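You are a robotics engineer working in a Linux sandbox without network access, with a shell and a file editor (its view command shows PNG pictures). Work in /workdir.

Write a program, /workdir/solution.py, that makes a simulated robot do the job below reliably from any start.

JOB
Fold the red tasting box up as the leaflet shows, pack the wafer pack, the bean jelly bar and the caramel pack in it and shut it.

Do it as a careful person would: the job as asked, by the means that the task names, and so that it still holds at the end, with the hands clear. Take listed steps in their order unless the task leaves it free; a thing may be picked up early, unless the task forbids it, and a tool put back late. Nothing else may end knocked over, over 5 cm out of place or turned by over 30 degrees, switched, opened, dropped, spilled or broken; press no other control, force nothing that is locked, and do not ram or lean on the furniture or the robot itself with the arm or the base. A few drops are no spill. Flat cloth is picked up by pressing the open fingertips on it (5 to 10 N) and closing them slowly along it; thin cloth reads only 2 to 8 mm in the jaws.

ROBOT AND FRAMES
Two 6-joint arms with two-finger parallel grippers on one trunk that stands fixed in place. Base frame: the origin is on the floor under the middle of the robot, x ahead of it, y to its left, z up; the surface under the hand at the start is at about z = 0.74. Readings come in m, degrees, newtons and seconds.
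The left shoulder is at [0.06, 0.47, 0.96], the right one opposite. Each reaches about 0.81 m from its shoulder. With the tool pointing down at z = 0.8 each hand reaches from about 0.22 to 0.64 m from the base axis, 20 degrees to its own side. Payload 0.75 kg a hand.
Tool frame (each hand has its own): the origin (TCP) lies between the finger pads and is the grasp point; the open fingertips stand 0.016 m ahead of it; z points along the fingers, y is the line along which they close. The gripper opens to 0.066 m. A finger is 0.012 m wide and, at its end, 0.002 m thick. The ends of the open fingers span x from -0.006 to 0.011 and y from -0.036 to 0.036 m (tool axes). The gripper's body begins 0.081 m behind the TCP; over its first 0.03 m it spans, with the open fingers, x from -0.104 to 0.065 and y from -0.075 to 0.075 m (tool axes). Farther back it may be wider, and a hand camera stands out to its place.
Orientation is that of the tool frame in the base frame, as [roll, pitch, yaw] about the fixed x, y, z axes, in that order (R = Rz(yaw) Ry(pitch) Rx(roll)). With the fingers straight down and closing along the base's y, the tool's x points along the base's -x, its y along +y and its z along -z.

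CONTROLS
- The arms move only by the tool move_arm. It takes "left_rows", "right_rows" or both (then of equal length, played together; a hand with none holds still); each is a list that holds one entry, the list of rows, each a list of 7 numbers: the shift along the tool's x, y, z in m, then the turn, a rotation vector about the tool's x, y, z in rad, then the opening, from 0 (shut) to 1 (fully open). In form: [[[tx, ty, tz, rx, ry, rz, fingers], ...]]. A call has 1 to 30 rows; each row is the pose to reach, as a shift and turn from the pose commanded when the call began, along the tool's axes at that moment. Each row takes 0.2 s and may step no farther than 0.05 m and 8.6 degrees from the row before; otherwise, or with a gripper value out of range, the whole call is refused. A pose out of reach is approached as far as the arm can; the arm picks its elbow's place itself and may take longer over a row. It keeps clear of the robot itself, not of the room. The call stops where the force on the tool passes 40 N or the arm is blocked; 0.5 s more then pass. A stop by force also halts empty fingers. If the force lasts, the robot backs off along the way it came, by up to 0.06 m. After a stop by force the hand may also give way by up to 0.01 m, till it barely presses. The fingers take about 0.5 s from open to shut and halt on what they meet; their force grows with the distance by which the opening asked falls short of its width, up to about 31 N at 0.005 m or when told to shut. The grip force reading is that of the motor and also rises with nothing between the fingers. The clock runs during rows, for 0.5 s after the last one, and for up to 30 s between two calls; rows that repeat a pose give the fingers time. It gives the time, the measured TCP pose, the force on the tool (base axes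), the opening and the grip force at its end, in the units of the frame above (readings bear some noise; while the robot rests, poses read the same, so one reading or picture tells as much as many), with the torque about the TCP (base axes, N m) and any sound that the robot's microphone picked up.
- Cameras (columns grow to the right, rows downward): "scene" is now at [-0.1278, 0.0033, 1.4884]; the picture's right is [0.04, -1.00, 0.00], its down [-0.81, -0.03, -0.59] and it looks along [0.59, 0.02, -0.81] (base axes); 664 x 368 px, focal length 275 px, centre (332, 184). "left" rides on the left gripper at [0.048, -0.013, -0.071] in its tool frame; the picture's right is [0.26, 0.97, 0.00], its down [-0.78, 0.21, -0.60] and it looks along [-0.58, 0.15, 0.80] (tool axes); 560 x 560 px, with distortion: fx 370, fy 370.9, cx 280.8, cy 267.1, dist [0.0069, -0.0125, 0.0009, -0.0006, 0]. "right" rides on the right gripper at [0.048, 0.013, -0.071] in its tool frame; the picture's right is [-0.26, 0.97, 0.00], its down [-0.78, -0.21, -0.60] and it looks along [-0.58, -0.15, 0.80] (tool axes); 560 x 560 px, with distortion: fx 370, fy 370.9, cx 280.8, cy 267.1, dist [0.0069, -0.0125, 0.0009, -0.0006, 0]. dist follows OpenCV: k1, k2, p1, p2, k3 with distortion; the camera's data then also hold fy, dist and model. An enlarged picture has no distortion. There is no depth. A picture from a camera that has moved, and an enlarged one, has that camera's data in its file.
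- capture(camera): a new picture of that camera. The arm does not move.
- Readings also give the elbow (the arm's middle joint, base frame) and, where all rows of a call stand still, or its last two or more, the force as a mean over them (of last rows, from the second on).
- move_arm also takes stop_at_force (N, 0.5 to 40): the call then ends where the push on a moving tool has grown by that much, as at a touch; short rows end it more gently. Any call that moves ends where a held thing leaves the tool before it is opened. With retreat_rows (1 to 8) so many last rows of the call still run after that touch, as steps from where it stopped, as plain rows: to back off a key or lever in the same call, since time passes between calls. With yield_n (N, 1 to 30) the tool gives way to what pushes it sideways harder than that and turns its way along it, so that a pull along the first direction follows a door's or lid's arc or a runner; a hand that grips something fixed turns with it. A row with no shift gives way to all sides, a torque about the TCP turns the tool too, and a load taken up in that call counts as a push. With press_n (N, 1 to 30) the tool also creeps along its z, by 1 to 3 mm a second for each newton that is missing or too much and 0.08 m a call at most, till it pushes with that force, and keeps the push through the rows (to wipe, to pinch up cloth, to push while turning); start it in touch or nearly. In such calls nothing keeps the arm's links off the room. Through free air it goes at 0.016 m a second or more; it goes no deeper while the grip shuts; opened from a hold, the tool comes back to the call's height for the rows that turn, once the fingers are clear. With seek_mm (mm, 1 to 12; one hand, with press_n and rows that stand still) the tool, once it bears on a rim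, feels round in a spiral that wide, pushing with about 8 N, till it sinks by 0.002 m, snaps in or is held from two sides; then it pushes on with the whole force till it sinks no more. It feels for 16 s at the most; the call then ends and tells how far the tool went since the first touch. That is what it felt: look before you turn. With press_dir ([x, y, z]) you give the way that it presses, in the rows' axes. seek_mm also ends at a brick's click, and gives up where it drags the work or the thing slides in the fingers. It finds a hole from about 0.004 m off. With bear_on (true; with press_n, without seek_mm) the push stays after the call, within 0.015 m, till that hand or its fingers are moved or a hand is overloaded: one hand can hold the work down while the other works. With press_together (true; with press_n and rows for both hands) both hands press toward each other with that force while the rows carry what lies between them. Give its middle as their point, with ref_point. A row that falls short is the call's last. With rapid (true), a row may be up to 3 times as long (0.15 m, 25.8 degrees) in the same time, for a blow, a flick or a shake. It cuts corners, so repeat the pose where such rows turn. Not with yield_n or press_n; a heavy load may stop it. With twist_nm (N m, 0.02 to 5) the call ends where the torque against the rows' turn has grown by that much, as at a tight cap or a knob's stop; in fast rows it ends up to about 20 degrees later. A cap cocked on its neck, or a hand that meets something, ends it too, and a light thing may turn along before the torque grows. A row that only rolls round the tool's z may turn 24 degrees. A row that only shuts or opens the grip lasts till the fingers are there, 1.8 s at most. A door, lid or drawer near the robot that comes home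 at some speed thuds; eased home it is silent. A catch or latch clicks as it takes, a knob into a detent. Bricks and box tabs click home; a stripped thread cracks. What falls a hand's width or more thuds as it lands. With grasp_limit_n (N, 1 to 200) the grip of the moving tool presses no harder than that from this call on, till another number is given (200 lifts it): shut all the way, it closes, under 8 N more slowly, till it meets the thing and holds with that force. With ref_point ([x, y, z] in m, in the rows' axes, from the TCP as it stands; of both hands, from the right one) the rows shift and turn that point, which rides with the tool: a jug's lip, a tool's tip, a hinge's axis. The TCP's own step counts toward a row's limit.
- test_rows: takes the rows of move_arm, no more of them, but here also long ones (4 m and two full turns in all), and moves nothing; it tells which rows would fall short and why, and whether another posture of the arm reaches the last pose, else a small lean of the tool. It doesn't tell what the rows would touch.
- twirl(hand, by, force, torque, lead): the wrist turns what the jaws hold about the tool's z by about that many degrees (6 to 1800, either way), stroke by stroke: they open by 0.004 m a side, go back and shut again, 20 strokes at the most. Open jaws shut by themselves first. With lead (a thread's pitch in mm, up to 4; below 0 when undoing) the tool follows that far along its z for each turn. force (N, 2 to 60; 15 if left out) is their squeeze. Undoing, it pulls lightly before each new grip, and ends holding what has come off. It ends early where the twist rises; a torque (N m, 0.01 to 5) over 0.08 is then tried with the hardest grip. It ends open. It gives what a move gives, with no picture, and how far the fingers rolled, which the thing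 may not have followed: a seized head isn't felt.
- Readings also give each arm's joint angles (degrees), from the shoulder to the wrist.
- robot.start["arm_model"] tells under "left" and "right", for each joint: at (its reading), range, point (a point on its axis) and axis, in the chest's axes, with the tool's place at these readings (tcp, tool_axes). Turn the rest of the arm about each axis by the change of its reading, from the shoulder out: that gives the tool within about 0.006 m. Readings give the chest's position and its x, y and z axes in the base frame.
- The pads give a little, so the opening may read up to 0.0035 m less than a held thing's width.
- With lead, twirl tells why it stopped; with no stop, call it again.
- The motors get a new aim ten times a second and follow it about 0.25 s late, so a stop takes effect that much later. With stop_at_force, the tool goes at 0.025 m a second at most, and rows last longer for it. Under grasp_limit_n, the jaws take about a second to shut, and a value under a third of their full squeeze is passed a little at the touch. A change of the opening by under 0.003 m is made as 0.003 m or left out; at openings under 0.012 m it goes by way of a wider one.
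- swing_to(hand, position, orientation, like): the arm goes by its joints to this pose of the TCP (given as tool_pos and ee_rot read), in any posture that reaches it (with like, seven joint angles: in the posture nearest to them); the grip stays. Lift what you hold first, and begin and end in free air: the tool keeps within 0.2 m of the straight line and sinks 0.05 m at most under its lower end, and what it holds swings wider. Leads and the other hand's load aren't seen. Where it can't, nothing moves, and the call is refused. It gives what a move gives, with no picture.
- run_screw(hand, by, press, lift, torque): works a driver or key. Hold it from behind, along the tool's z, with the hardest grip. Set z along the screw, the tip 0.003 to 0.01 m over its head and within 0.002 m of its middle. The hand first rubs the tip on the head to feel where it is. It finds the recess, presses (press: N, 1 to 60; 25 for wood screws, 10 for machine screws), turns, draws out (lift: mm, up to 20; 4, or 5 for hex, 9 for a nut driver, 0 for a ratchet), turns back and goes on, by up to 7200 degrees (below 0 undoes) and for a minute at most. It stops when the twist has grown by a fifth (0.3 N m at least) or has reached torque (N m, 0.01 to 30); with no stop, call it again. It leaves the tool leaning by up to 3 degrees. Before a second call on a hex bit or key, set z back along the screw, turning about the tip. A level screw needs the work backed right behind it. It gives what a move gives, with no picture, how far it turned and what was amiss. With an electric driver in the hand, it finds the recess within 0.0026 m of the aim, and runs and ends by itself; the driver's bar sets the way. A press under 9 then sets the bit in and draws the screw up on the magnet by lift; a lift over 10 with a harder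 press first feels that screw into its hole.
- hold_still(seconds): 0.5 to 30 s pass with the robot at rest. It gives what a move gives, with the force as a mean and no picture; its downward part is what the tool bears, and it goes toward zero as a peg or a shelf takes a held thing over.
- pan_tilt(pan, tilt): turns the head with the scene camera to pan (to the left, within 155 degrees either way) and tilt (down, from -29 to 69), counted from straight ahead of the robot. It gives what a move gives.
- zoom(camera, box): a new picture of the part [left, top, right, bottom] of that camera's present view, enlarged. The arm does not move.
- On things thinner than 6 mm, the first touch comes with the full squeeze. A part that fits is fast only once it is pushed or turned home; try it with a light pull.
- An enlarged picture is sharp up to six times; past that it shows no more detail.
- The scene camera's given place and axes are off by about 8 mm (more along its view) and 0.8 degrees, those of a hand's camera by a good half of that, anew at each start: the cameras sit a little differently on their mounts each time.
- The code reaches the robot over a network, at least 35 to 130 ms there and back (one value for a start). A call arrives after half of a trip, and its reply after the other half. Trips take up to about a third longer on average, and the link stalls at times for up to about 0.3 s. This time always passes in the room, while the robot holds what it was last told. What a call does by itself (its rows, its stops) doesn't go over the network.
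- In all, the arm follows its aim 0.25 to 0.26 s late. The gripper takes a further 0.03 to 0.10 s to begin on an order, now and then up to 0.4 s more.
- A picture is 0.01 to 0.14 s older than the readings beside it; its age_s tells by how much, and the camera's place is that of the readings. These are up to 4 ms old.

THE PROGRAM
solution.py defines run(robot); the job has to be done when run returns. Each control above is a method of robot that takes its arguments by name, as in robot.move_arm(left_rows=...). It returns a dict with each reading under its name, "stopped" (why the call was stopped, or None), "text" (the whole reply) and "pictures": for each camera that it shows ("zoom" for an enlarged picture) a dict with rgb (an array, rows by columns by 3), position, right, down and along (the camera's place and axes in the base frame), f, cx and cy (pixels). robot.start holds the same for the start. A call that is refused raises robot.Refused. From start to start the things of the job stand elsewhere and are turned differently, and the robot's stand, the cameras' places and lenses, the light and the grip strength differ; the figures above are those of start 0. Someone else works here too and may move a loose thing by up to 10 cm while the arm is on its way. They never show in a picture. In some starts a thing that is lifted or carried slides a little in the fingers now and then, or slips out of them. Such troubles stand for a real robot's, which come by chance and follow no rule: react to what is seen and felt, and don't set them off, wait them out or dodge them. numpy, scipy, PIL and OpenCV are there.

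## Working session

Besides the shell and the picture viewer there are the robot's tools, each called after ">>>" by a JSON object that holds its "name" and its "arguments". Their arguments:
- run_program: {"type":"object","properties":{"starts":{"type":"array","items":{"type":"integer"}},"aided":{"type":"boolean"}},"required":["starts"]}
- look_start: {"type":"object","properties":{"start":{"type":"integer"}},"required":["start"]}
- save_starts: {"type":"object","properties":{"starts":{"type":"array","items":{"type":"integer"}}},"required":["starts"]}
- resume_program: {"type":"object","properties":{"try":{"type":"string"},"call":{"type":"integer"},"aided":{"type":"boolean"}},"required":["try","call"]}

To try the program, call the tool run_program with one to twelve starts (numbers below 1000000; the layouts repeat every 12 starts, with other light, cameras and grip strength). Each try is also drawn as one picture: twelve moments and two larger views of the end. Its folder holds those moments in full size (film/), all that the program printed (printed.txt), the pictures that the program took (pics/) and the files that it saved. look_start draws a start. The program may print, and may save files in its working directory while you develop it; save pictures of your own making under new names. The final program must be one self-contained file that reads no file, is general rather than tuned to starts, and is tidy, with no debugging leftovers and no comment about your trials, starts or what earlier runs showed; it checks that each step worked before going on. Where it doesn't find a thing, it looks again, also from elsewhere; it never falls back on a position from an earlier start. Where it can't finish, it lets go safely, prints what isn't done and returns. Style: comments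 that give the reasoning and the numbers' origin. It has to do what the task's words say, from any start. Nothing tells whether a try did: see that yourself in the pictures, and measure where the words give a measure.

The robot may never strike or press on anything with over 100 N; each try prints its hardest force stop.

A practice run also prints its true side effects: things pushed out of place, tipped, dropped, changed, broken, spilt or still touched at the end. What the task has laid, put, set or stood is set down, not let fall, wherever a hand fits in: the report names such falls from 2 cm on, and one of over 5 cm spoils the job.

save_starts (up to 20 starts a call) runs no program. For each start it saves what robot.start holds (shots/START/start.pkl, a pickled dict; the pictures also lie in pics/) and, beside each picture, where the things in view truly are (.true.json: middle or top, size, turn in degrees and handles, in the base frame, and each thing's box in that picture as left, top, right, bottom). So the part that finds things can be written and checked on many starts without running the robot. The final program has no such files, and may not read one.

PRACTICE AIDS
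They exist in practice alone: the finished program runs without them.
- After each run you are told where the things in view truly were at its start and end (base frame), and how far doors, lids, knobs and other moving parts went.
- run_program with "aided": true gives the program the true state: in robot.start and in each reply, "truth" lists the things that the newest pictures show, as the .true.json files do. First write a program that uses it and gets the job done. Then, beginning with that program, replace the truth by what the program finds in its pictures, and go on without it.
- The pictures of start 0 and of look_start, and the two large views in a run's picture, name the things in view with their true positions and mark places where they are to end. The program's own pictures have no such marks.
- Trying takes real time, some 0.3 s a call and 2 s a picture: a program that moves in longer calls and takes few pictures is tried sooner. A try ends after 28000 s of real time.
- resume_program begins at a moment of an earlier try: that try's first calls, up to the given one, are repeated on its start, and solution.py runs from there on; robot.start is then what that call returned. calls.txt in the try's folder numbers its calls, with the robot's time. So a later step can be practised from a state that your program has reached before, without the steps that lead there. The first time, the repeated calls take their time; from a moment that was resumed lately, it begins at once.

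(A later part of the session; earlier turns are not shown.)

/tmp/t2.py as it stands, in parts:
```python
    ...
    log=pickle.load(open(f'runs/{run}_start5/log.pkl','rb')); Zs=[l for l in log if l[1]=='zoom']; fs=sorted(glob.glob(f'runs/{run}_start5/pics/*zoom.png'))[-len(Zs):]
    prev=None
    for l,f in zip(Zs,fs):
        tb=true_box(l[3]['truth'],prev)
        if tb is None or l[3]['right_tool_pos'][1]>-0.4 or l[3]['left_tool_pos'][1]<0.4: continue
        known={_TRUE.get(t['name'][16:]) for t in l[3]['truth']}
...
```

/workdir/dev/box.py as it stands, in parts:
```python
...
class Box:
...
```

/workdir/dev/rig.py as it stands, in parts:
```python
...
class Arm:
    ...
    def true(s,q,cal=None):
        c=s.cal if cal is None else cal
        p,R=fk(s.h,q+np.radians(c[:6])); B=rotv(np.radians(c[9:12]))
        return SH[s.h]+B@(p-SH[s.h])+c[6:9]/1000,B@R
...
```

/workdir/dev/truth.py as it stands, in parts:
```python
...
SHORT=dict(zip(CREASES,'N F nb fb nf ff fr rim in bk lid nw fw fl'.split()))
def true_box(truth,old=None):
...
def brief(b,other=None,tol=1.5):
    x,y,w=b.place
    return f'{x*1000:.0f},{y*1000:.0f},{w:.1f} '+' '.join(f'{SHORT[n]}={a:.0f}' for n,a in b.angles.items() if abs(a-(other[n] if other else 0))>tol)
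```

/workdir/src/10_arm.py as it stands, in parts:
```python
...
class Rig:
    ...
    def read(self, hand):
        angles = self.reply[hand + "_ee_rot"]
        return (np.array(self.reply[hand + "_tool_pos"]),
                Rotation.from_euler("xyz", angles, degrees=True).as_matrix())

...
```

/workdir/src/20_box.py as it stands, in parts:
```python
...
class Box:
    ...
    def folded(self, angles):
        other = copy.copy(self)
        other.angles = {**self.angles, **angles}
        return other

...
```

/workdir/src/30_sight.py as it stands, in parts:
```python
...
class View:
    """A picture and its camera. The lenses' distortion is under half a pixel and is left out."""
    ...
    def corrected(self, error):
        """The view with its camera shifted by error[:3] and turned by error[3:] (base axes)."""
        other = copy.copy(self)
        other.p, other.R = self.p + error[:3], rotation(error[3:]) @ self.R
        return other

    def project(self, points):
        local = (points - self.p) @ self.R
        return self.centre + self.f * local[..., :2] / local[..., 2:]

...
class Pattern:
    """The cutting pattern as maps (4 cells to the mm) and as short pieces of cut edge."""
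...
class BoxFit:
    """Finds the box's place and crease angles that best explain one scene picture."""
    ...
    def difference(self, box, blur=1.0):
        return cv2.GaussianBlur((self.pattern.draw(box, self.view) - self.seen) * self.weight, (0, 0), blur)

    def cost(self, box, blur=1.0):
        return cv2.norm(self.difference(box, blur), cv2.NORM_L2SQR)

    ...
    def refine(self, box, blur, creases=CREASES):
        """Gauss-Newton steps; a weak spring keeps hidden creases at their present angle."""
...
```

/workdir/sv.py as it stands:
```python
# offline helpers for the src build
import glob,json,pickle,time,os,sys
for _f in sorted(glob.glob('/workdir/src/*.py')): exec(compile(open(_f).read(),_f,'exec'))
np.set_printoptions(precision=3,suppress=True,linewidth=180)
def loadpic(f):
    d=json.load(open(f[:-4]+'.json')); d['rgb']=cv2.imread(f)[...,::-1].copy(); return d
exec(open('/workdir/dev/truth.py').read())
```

View /tmp/m.png

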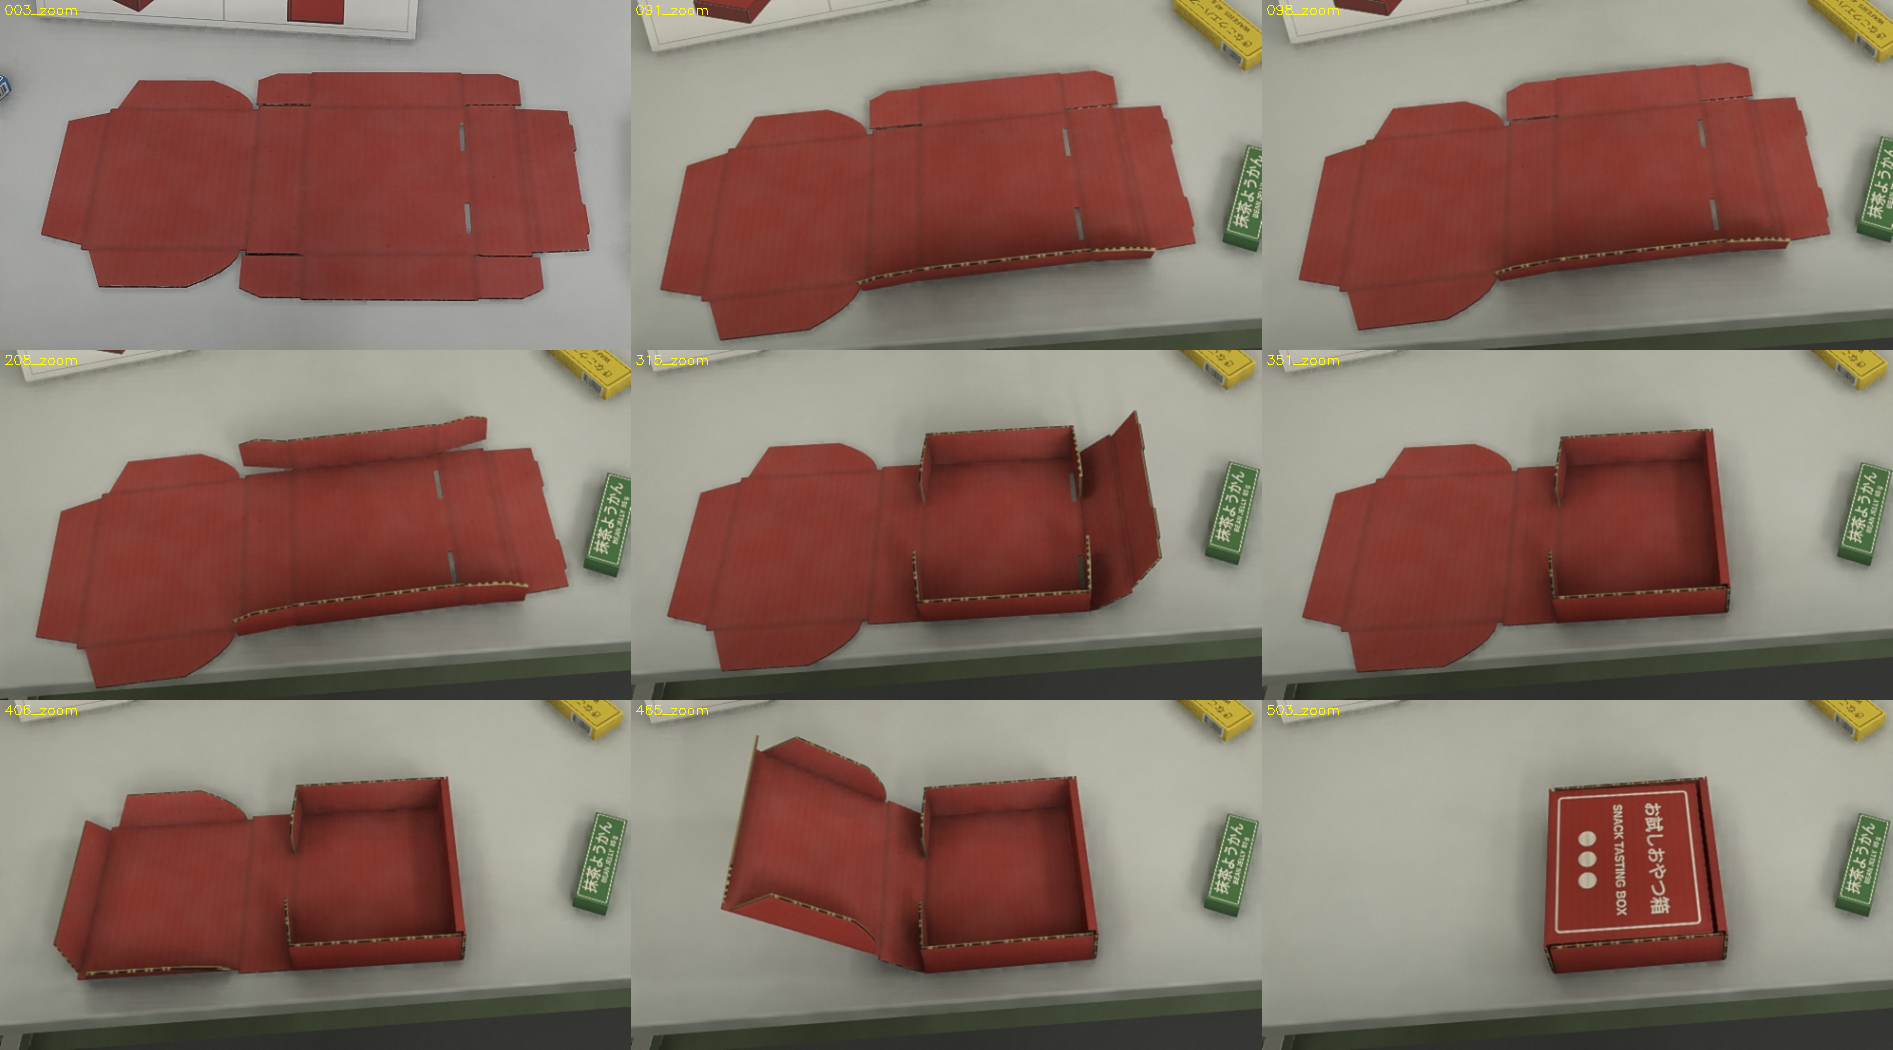

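```bash
cd /workdir; sed -i "s/l\[3\]\['right_tool_pos'\]\[1\]/l[2]['right'][0][0][1]/; s/l\[3\]\['left_tool_pos'\]\[1\]/l[2]['left'][0][0][1]/" /tmp/t2.py; python3 /tmp/t2.py
```

```text
[ 10.935  -4.11  -10.721   0.732  -0.518  -0.496] 0.48920504166911305
033 068 [] d [0.5  0.44 0.16] N0>57 nb0>-3 mm 0.001 cost 586/14558 t0.9
033 091 [] d [1.649 0.662 0.213] N0>56 F0>11 in0>4 fw0>3 fl0>4 mm 0.000 cost 701/16037 t0.9
034 098 [] d [2.282 0.488 0.35 ] N0>55 F0>11 nf0>-3 rim0>5 in0>-3 nw0>-3 mm 0.000 cost 663/15757 t0.9
034 120 [] d [3.041 0.645 0.44 ] N0>54 F0>8 nf0>-3 rim0>-4 nw0>-3 fl0>5 mm 0.007 cost 1320/15686 t0.9
034 138 [] d [2.391 0.881 0.32 ] N0>55 F0>11 nb0>3 ff0>4 rim0>-9 in0>10 nw0>-3 fl0>3 mm 0.003 cost 923/15660 t0.9
034 155 [] d [4.177 0.545 0.467] N0>53 F0>15 nb0>3 fb0>-18 nf0>-3 ff0>4 in0>-5 bk0>-5 lid0>5 nw0>-3 fl0>3 mm 0.018 cost 2266/17091 t0.9
034 172 [] d [ 1.655  0.483 -0.081] N0>56 F0>20 nb0>7 fb0>-26 ff0>4 fr0>3 rim0>-17 in0>17 bk0>-6 lid-0>7 fw0>6 fl0>7 mm 0.011 cost 1671/16895 t0.9
034 189 [] d [5.109 1.054 0.788] N0>54 F0>14 nb0>-4 fb0>-20 ff0>-4 fr0>-7 in0>15 bk0>-6 lid-0>6 fw0>4 fl0>6 mm 0.030 cost 3286/17771 t0.9
035 128 [] d [1.857 0.687 0.188] N0>55 F0>10 fr0>3 rim0>-10 in0>4 nw0>-4 fl0>3 mm 0.004 cost 1077/15538 t0.9
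035 139 [] d [11.24   1.218  1.698] N0>47 F0>-4 nf0>3 ff0>-4 in0>-3 bk0>-4 lid0>4 nw0>-13 fl0>6 mm 0.026 cost 3033/16078 t1.0
035 159 [] d [1.272 0.051 0.175] N0>57 F0>11 nf0>-3 fl0>4 mm 0.002 cost 927/16037 t0.9
035 179 [] d [-0.699 -0.138 -0.114] N0>60 F0>14 fb0>-27 ff0>3 fr0>3 in0>-5 lid0>3 fw0>3 mm 0.009 cost 1325/16780 t0.9
035 198 [] d [0.197 0.095 0.031] N0>59 F0>11 fb0>-19 ff0>3 rim0>-9 in0>9 bk0>-4 lid-0>4 fw0>3 mm 0.010 cost 1504/16782 t0.9
036 221 [] d [2.475 0.29  0.308] N0>58 F0>4 fb0>-10 ff0>8 fr0>-5 rim0>-3 in0>15 bk0>-4 lid-0>5 fl0>4 mm 0.025 cost 3144/17768 t0.9
036 241 ['in'] d [16.607  1.212  1.768] N0>42 F0>-15 nb0>5 nf0>12 ff0>13 fr0>12 rim0>-5 in8>64 bk0>-12 lid-0>11 nw0>-15 fl0>9 mm 0.036 cost 3946/24263 t1.2
036 262 [] d [32.235 17.259  4.845] N0>20 F0>-26 nb0>19 fb0>-12 nf0>-18 ff0>-12 fr0>-38 rim0>30 in8>50 bk0>-17 lid-0>14 nw0>-30 fl0>-10 mm 0.123 cost 10524/29452 t1.0
039 180 [] d [2.425 0.631 0.381] N0>55 F0>10 rim0>-12 in0>10 nw0>-3 mm 0.004 cost 931/15815 t1.0
039 190 [] d [4.45 1.2  0.46] N0>55 F0>5 rim0>-6 in0>4 nw0>-6 fl0>5 mm 0.009 cost 1587/15925 t0.8
039 208 [] d [-0.797 -0.038 -0.121] N0>59 F0>-9 fb0>11 ff0>11 rim0>-5 in0>6 fw0>3 mm 0.001 cost 540/15745 t0.9
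040 266 [] d [ 0.458 -0.297  0.195] N0>60 F0>-7 nb0>-23 fb0>5 nf0>-4 ff0>12 in0>-3 mm 0.013 cost 1604/16851 t0.9
040 276 [] d [ 3.864 -0.246  0.618] N0>55 F0>-15 nb0>3 fb0>21 ff0>7 bk0>-4 lid-0>5 nw0>-3 fl0>6 mm 0.017 cost 2350/17319 t0.8
040 296 [] d [-0.47  -0.148 -0.109] N0>60 F0>-12 nb0>-25 fb0>10 ff0>28 mm 0.023 cost 2581/18467 t0.8
040 315 ['in'] d [14.051  0.832  1.496] N0>45 F0>-29 nb0>5 fb0>12 nf0>13 ff0>28 fr0>14 rim0>3 in11>53 bk0>-11 lid-0>9 nw0>-15 fl0>8 mm 0.033 cost 3416/24857 t1.2
040 336 [] d [29.672 15.111  3.978] N0>30 F0>-43 nb0>10 fb0>-7 nf0>-5 ff0>-4 fr0>-16 rim0>3 in11>76 bk0>-17 lid-0>16 nw0>-32 fw0>-4 fl0>-13 mm 0.093 cost 7870/28628 t1.1
042 324 [] d [17.191  4.749  1.567] N0>41 F0>-32 nb0>6 fb0>8 nf0>14 ff0>24 rim0>27 in11>34 bk0>-16 lid-0>16 nw0>-24 fl0>4 mm 0.034 cost 3495/24850 t1.0
042 351 [] d [33.115 20.639  4.045] N0>25 F0>-50 nb0>5 fb0>9 nf0>-27 ff0>7 fr0>-33 rim0>60 in11>32 bk0>-22 lid-0>19 nw0>-11 fl0>-10 mm 0.149 cost 11754/34622 t1.0
046 359 [] d [5.979 1.859 0.693] N0>54 F0>-21 nb0>3 fb0>14 nf90>82 ff90>96 fr90>87 rim81>87 in98>92 bk0>-7 lid-0>7 nw0>-4 fw0>4 fl0>4 mm 0.014 cost 1476/14283 t0.9
046 406 ['nw', 'fw', 'fl'] d [9.225 1.093 0.936] N0>51 F0>-24 nb0>3 fb0>21 nf90>83 ff90>95 rim81>84 in98>93 bk0>-12 lid-0>14 nw69>57 fw70>66 fl69>60 mm 0.016 cost 1627/14397 t1.9
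047 413 [] d [10.142  1.006  1.367] N0>50 F0>-25 nb0>4 fb0>19 nf90>84 ff90>97 bk0>-13 lid-0>15 fw70>65 fl69>59 mm 0.015 cost 1605/14504 t0.9
047 457 ['nw', 'fw', 'fl'] d [11.023  1.596  1.125] N0>49 F0>-26 nb0>4 fb0>27 nf90>84 ff90>97 rim81>86 in98>92 bk0>-15 lid-0>18 nw94>56 fl103>95 mm 0.017 cost 1572/14554 t1.7
047 474 [] d [24.359 27.126 -0.502] N0>34 F0>-38 nb0>18 fb0>35 nf90>86 ff90>96 fr90>94 in98>94 lid-1>35 fw92>71 fl103>75 mm 0.020 cost 2009/36428 t0.9
050 483 [] d [19.469 26.105 -0.531] N0>39 F0>-34 nb0>18 fb0>37 nf90>96 fr90>99 rim81>84 in98>89 bk0>4 lid-1>32 nw89>92 fw92>72 fl103>73 mm 0.020 cost 1985/36482 t0.9
050 512 ['lid'] d [25.875 59.78  -1.031] N0>29 F0>-43 nb0>14 fb0>8 ff90>106 fr90>96 rim81>96 in98>85 lid52>96 fw92>86 fl103>96 mm 0.016 cost 1145/37433 t1.1
051 448 [] d [9.534 0.359 1.173] N0>51 F0>-24 nb0>3 fb0>18 nf90>84 ff90>98 rim81>86 in98>94 bk0>-13 lid-0>15 fw92>88 fl69>57 mm 0.017 cost 1683/14504 t0.9
051 465 [] d [19.886 28.823 -1.437] N0>38 F0>-35 nb0>17 fb0>30 nf90>84 ff90>85 fr90>94 in98>95 lid-0>40 nw89>93 fw92>72 fl69>75 mm 0.021 cost 1930/36124 t0.9
051 503 ['bk'] d [16.048 -4.157 -1.757] N0>44 F0>-33 nb0>-20 fb0>23 nf90>85 ff90>98 fr90>95 rim82>75 in98>105 bk88>95 nw89>98 fw92>149 fl69>30 mm 0.215 cost 7112/25096 t1.2
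```

```bash
cd /workdir; python3 - <<'E'
s=open('/tmp/t2.py').read()
s=s.replace("    prev=None\n","    prev=None; acc=None; TB={}\n    for l in log:\n        acc=true_box(l[3].get('truth',[]),acc or Box(0,0,0,carry)); TB[l[0]]=acc\n    carry=TB[Zs[0 if run=='036' else -1][0]].angles if run in('033','042','046','047') else SEED.get(run,carry)\n")
s=s.replace("tb=true_box(l[3]['truth'],prev)","tb=TB[l[0]].folded({})").replace("ims=[]","ims=[]; carry={**dict.fromkeys(CREASES,0.),'near side':72}; SEED={'034':{**carry,'far side':67},'035':{**carry,'far side':67,**{n:74 for n in CREASES if 'ear' in n.split()}},'036':{**carry,'near side':84,'far side':67},'039':{**carry,'near side':87,'far side':87,'near back ear':85,'far back ear':85,'near front ear':85}}")
s=s.replace("    carry=TB","    SEED['040']={**SEED['039'],'far front ear':85,'front':44,'rim':11,'inner':11}; SEED['050']={**carry,'flap':69,'back':0,'lid':0}\n    carry=TB")
open('/tmp/t2.py','w').write(s)
E
python3 /tmp/t2.py
```

```text
[ 10.935  -4.11  -10.721   0.732  -0.518  -0.496] 0.48920504166911305
033 068 [] d [0.656 0.339 0.177] nb0>-3 nf0>-4 mm 0.000 cost 457/864 t0.4
033 091 ['F'] d [0.46  0.303 0.13 ] F13>64 nw0>-3 mm 0.000 cost 426/568 t0.6
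034 098 [] d [0.433 0.274 0.17 ]  mm 0.000 cost 425/571 t0.4
034 120 ['F'] d [-0.53   0.077 -0.118] F67>64 mm 0.000 cost 378/547 t0.6
034 138 ['nb'] d [0.531 0.141 0.194] F67>64 in0>4 mm 0.000 cost 358/600 t0.6
034 155 ['F', 'fb'] d [ 0.251 -0.099  0.061] F54>50 mm 0.000 cost 368/460 t0.8
034 172 ['N', 'nf'] d [-0.368 -0.227  0.028] F54>50 mm 0.000 cost 140/271 t0.7
034 189 ['ff'] d [ 0.122 -0.01   0.192] F52>48 mm 0.000 cost 131/302 t0.6
035 128 [] d [-0.557  0.088 -0.11 ] F67>64 nb0>-3 nf0>-4 nw0>-3 mm 0.000 cost 357/1013 t0.4
035 139 [] d [ 0.195 -0.101  0.192] F67>64 nw0>-2 mm 0.000 cost 355/582 t0.5
035 159 ['nb'] d [0.262 0.076 0.087] F67>63 in0>3 nw0>-2 mm 0.000 cost 334/507 t0.6
035 179 ['fb'] d [ 0.443 -0.105  0.173] F67>65 rim-0>-3 in0>3 mm 0.000 cost 351/531 t0.6
035 198 ['nf'] d [0.316 0.013 0.194] F67>64 mm 0.000 cost 333/547 t0.6
036 221 [] d [ 0.107 -0.123  0.119] F67>65 in0>3 mm 0.000 cost 328/507 t0.4
036 241 ['fr', 'rim', 'in'] d [ 0.267 -0.264  0.205] in8>13 mm 0.000 cost 239/633 t1.0
036 262 ['N', 'F', 'nf', 'ff', 'fr', 'rim'] d [-0.143  0.066  0.242] F52>47 nf88>60 fr64>88 rim32>-27 mm 0.007 cost 926/471 t1.6
039 180 [] d [0.142 0.142 0.089] F67>64 nb0>-4 nf0>-5 in0>3 mm 0.000 cost 422/824 t0.4
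039 190 [] d [-0.092  0.264  0.002] F67>63 mm 0.000 cost 405/533 t0.5
039 208 ['F', 'fb', 'ff'] d [-0.151 -0.01  -0.056]  mm 0.000 cost 419/575 t0.9
040 266 [] d [ 1.159 -0.107  0.393] ff0>-13 mm 0.000 cost 347/1383 t0.4
040 276 [] d [-0.05  -0.478  0.171] ff0>-13 mm 0.000 cost 370/1013 t0.5
040 296 ['ff'] d [-0.158 -0.363  0.109] rim-0>5 in0>-3 mm 0.000 cost 365/521 t0.6
040 315 ['fr', 'rim', 'in'] d [0.56  0.296 0.223] fr43>40 rim11>16 mm 0.000 cost 304/537 t1.0
040 336 ['fr', 'rim', 'in'] d [ 0.869 -0.396  0.346] rim55>69 in32>15 mm 0.000 cost 465/750 t1.1
042 324 [] d [0.53  0.566 0.234] N87>83 F87>84 fr44>40 mm 0.000 cost 331/1334 t0.5
042 351 ['fr', 'rim', 'in'] d [ 0.295 -1.073  0.291] nf90>79 ff90>82 fr90>119 rim81>57 in98>12 mm 0.004 cost 640/362 t1.1
046 359 [] d [0.242 0.143 0.156] nf90>93 mm 0.000 cost 256/350 t0.4
046 406 ['nw', 'fw', 'fl'] d [ 0.59  -0.285  0.356] nw69>59 fw70>66 mm 0.001 cost 427/589 t1.1
047 413 [] d [0.769 0.035 0.196]  mm 0.000 cost 380/604 t0.4
047 457 ['nw', 'fw', 'fl'] d [ 0.745 -0.118  0.268] nw94>60 fw92>90 mm 0.000 cost 345/767 t0.9
047 474 ['bk'] d [ 0.579 -0.065  0.375]  mm 0.001 cost 565/709 t0.6
050 483 [] d [ 0.66  -0.18   0.313]  mm 0.001 cost 556/738 t0.4
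050 512 ['bk', 'lid'] d [  1.759 -83.352   0.204] rim81>74 in98>104 bk86>47 lid52>47 nw89>85 fw92>95 fl103>107 mm 0.002 cost 555/30033 t0.9
051 448 [] d [0.923 0.313 0.213]  mm 0.000 cost 429/765 t0.5
051 465 ['bk'] d [ 0.649  0.338 -0.019] rim81>88 in98>91 mm 0.000 cost 458/626 t0.6
051 503 ['bk', 'lid', 'fl'] d [0.698 0.024 0.118] nb89>86 fb89>87 rim82>84 lid94>98 fl86>69 mm 0.091 cost 2993/3100 t1.9
```

```bash
cd /workdir; cat > /tmp/t3.py <<'E'
exec(open('/workdir/sv.py').read())
P=Pattern(); e=np.array([10.935,-4.11,-10.721,0.732,-0.518,-0.496])/[1000,1000,1000,57,57,57]
tray={**dict.fromkeys(CREASES,0.),'near side':89,'far side':89,'near back ear':83,'far back ear':85,'near front ear':90,'far front ear':90,'front':90,'rim':81,'inner':98}
ims=[]
for f,b,n in (('047_start5/pics/457',Box(.368,.008,0,{**tray,'near wing':94,'far wing':92,'flap':103}),'near wing'),('033_start5/pics/091',Box(.401,.025,2.7,{**dict.fromkeys(CREASES,0.),'near side':72,'far side':13}),'far side')):
    F=BoxFit(P,View(loadpic(f'runs/{f}_zoom.png')).corrected(e)); b=F.refine(F.refine(b,2.5),1); print(brief(b),F.cost(b))
    print([(a,round(F.cost(b.folded({n:a})))) for a in range(0,110,4)])
    ims.append(np.hstack([(F.seen*255).astype('u1'),np.clip(128+200*F.difference(b),0,255).astype('u1')]))
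cv2.imwrite('/tmp/m.png',np.vstack(ims))
E
python3 /tmp/t3.py
```

```text
370,10,-0.0 N=88 F=88 nb=84 fb=85 nf=90 ff=90 fr=90 rim=81 in=99 nw=94 fw=91 fl=102 418.1830703035014
[(0, 5625), (4, 5391), (8, 5150), (12, 4864), (16, 4548), (20, 4216), (24, 3855), (28, 3470), (32, 3075), (36, 2647), (40, 2222), (44, 1789), (48, 1334), (52, 886), (56, 476), (60, 443), (64, 764), (68, 824), (72, 819), (76, 795), (80, 787), (84, 754), (88, 691), (92, 459), (96, 493), (100, 638), (104, 651), (108, 619)]
402,25,2.8 N=72 F=14 nb=-3 nf=-4 rim=-2 nw=-2 440.74156084460725
[(0, 1738), (4, 1208), (8, 746), (12, 490), (16, 453), (20, 600), (24, 807), (28, 994), (32, 1135), (36, 1248), (40, 1261), (44, 1136), (48, 1063), (52, 907), (56, 734), (60, 551), (64, 436), (68, 517), (72, 809), (76, 1274), (80, 1810), (84, 2381), (88, 2975), (92, 3665), (96, 4378), (100, 5099), (104, 5876), (108, 6675)]
```

View /tmp/m.png

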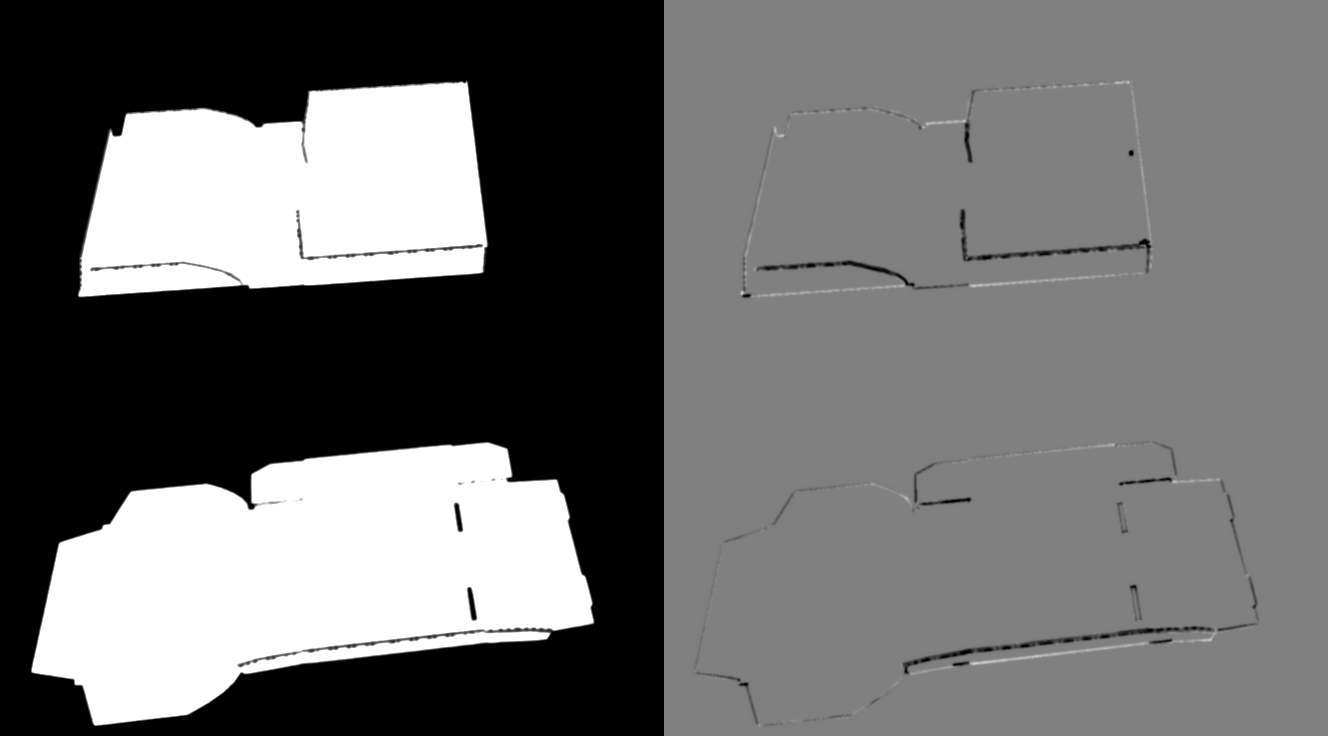

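```bash
cd /workdir; cat > /tmp/t4.py <<'E'
exec(open('/workdir/sv.py').read())
P=Pattern(); e=np.array([10.935,-4.11,-10.721,0.732,-0.518,-0.496])/[1000,1000,1000,57,57,57]
flat=dict.fromkeys(CREASES,0.)
tray={**flat,'near side':89,'far side':89,'near back ear':83,'far back ear':85,'near front ear':90,'far front ear':90,'front':90,'rim':81,'inner':98}
cases=(('047_start5/pics/457',Box(.368,.008,0,{**tray,'near wing':94,'far wing':92,'flap':103}),'near wing',58),('033_start5/pics/091',Box(.401,.025,2.7,{**flat,'near side':72,'far side':13}),'far side',64),('046_start5/pics/406',Box(.367,.008,-.7,{**tray,'near wing':69,'far wing':70,'flap':69}),'near wing',58),('034_start5/pics/120',Box(.401,.025,2.7,{**flat,'near side':72,'far side':67}),'far side',11))
V=[View(loadpic(f'runs/{c[0]}_zoom.png')).corrected(e) for c in cases]
pieces=P.pieces.copy()
for mid,top,bl,wd in ((.42,.73,.7,1),(.42,.9,.7,1),(.42,.9,.7,.6),(.42,.9,.01,.6),(.35,.9,.01,.6),(.5,.95,.01,.6),(.42,1.0,.01,.6),(.42,.9,.01,.35)):
    def redness(self):
        rgb = cv2.GaussianBlur(self.rgb, (0, 0), bl); chroma = (rgb[..., 0] - rgb[..., 1]) / (rgb.sum(axis=2) + 20)
        return np.interp(chroma/np.median(chroma[chroma>0.15]),(0.05,mid,top),(0,.5,1)).astype('f4')
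    View.redness=redness; P.pieces=pieces.copy(); P.pieces[2:,:,2]*=wd; o=f'{mid} {top} {bl} {wd}: '
    for v,(f,b,n,alt) in zip(V,cases):
        F=BoxFit(P,v); a=F.refine(F.refine(F.refine(b,5,[]),2.5),1); c=F.refine(a.folded({n:alt}),1,[n]); o+=f'| {F.cost(a):.0f}/{F.cost(c):.0f} '+' '.join(f'{SHORT[k]}{a[k]-b[k]:+.0f}' for k in ('near side','far side','near wing','far wing','flap'))
    print(o)
E
python3 /tmp/t4.py
```

```text
0.42 0.73 0.7 1: | 413/368 N-1 F-1 nw-0 fw-1 fl-1| 467/451 N+0 F+2 nw-2 fw+1 fl-0| 408/426 N-0 F-1 nw-1 fw-3 fl-2| 391/590 N-0 F-4 nw-2 fw+1 fl-0
0.42 0.9 0.7 1: | 374/349 N-0 F-1 nw-0 fw-0 fl-0| 384/403 N-0 F+1 nw-2 fw+0 fl-0| 341/431 N-1 F-1 nw-1 fw-2 fl-2| 337/538 N-0 F-3 nw-1 fw+1 fl-0
0.42 0.9 0.7 0.6: | 157/225 N-1 F+0 nw-0 fw+1 fl+1| 183/234 N-0 F+1 nw-2 fw-1 fl-0| 165/292 N-1 F+0 nw-1 fw-1 fl-0| 176/333 N-0 F-1 nw-1 fw+0 fl-0
0.42 0.9 0.01 0.6: | 140/225 N-1 F-0 nw-0 fw+0 fl+1| 173/220 N-1 F+1 nw-1 fw+0 fl-0| 139/297 N-1 F+0 nw-1 fw-1 fl-1| 160/333 N-1 F-1 nw-2 fw-0 fl-0
0.35 0.9 0.01 0.6: | 169/231 N-0 F-0 nw-0 fw+1 fl+1| 202/244 N-0 F+1 nw-2 fw+1 fl-0| 162/283 N-1 F+0 nw-1 fw-1 fl-0| 184/362 N-1 F-2 nw-2 fw+0 fl-0
0.5 0.95 0.01 0.6: | 147/270 N-1 F+1 nw-1 fw+1 fl+1| 174/254 N-1 F-1 nw-2 fw-1 fl-0| 149/348 N-1 F+1 nw-1 fw+0 fl-1| 150/315 N-1 F-1 nw-1 fw+0 fl-0
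0.42 1.0 0.01 0.6: | 199/303 N-1 F+1 nw-1 fw+1 fl+1| 246/314 N-1 F-0 nw-1 fw-0 fl+0| 210/380 N-0 F+0 nw-1 fw+0 fl-0| 216/371 N-1 F-1 nw-1 fw+0 fl-0
0.42 0.9 0.01 0.35: | 128/241 N-1 F+1 nw-1 fw+2 fl+2| 145/211 N-1 F+1 nw-1 fw-0 fl-0| 134/293 N-1 F+1 nw-1 fw+1 fl+0| 122/282 N-1 F-0 nw-1 fw-0 fl-0
```

```bash
cd /workdir; python3 - <<'E'
exec(open('/workdir/sv.py').read())
for s in range(12):
    pic=loadpic(f'shots/{s}/pics/000_scene.png'); v=View(pic); T={t['name']:t for t in json.load(open(f'shots/{s}/pics/000_scene.true.json'))['things']}
    hsv=cv2.cvtColor(v.rgb,cv2.COLOR_RGB2HSV); o=f'{s:2d}'
    for n in PACKS:
        if n not in T: continue
        k=[x for x in T[n] if 'box' in x or 'pix' in x][0]; l,t,r,b=map(int,T[n][k]); x=hsv[t:b,l:r].reshape(-1,3); x=x[(x[:,1]>np.percentile(x[:,1],70))&(x[:,2]>40)]
        o+=f' | h{np.percentile(x[:,0],10):.0f}-{np.percentile(x[:,0],90):.0f} s{np.median(x[:,1]):.2f} v{np.median(x[:,2]):.0f}'
    px=v.project(np.array([[.3,-.35,.74],[.45,.6,.74]])).round().astype(int); x=hsv[px[1,1]-2:px[1,1]+3,px[1,0]-2:px[1,0]+3].reshape(-1,3)
    print(o,'table',np.median(x,0).round(2))
E
```

```text
 0 | h48-50 s0.68 v168 | h106-114 s0.32 v100 | h215-218 s0.52 v108 table [ 70.     0.04 139.  ]
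 1 | h45-48 s0.74 v152 | h84-99 s0.38 v100 | h211-215 s0.43 v96 table [ 48.     0.17 130.  ]
 2 | h45-47 s0.66 v222 | h93-105 s0.30 v136 | h216-220 s0.45 v137 table [ 35.29   0.09 176.  ]
 3 | h48-50 s0.66 v167 | h103-111 s0.39 v95 | h213-215 s0.55 v108 table [ 67.5    0.06 148.  ]
 4 | h47-48 s0.67 v174 | h100-111 s0.27 v104 | h216-218 s0.46 v117 table [ 60.     0.04 137.  ]
 5 | h48-49 s0.67 v170 | h94-105 s0.32 v114 | h212-215 s0.43 v109 table [ 60.    0.1 139. ]
 6 | h45-47 s0.68 v163 | h89-101 s0.45 v87 | h212-215 s0.51 v88 table [ 45.71   0.14 147.  ]
 7 | h46-47 s0.72 v166 | h89-102 s0.37 v108 | h214-217 s0.46 v116 table [ 46.67   0.12 150.  ]
 8 | h47-48 s0.63 v206 | h93-104 s0.29 v128 | h214-217 s0.50 v135 table [ 47.14   0.09 168.  ]
 9 | h45-47 s0.70 v156 | h91-104 s0.35 v87 | h216-219 s0.47 v103 table [ 38.57   0.11 126.  ]
10 | h47-49 s0.69 v149 | h100-109 s0.33 v91 | h214-217 s0.51 v105 table [ 67.5    0.07 125.  ]
11 | h46-48 s0.68 v182 | h99-108 s0.41 v97 | h214-217 s0.57 v103 table [ 54.     0.08 148.  ]
```

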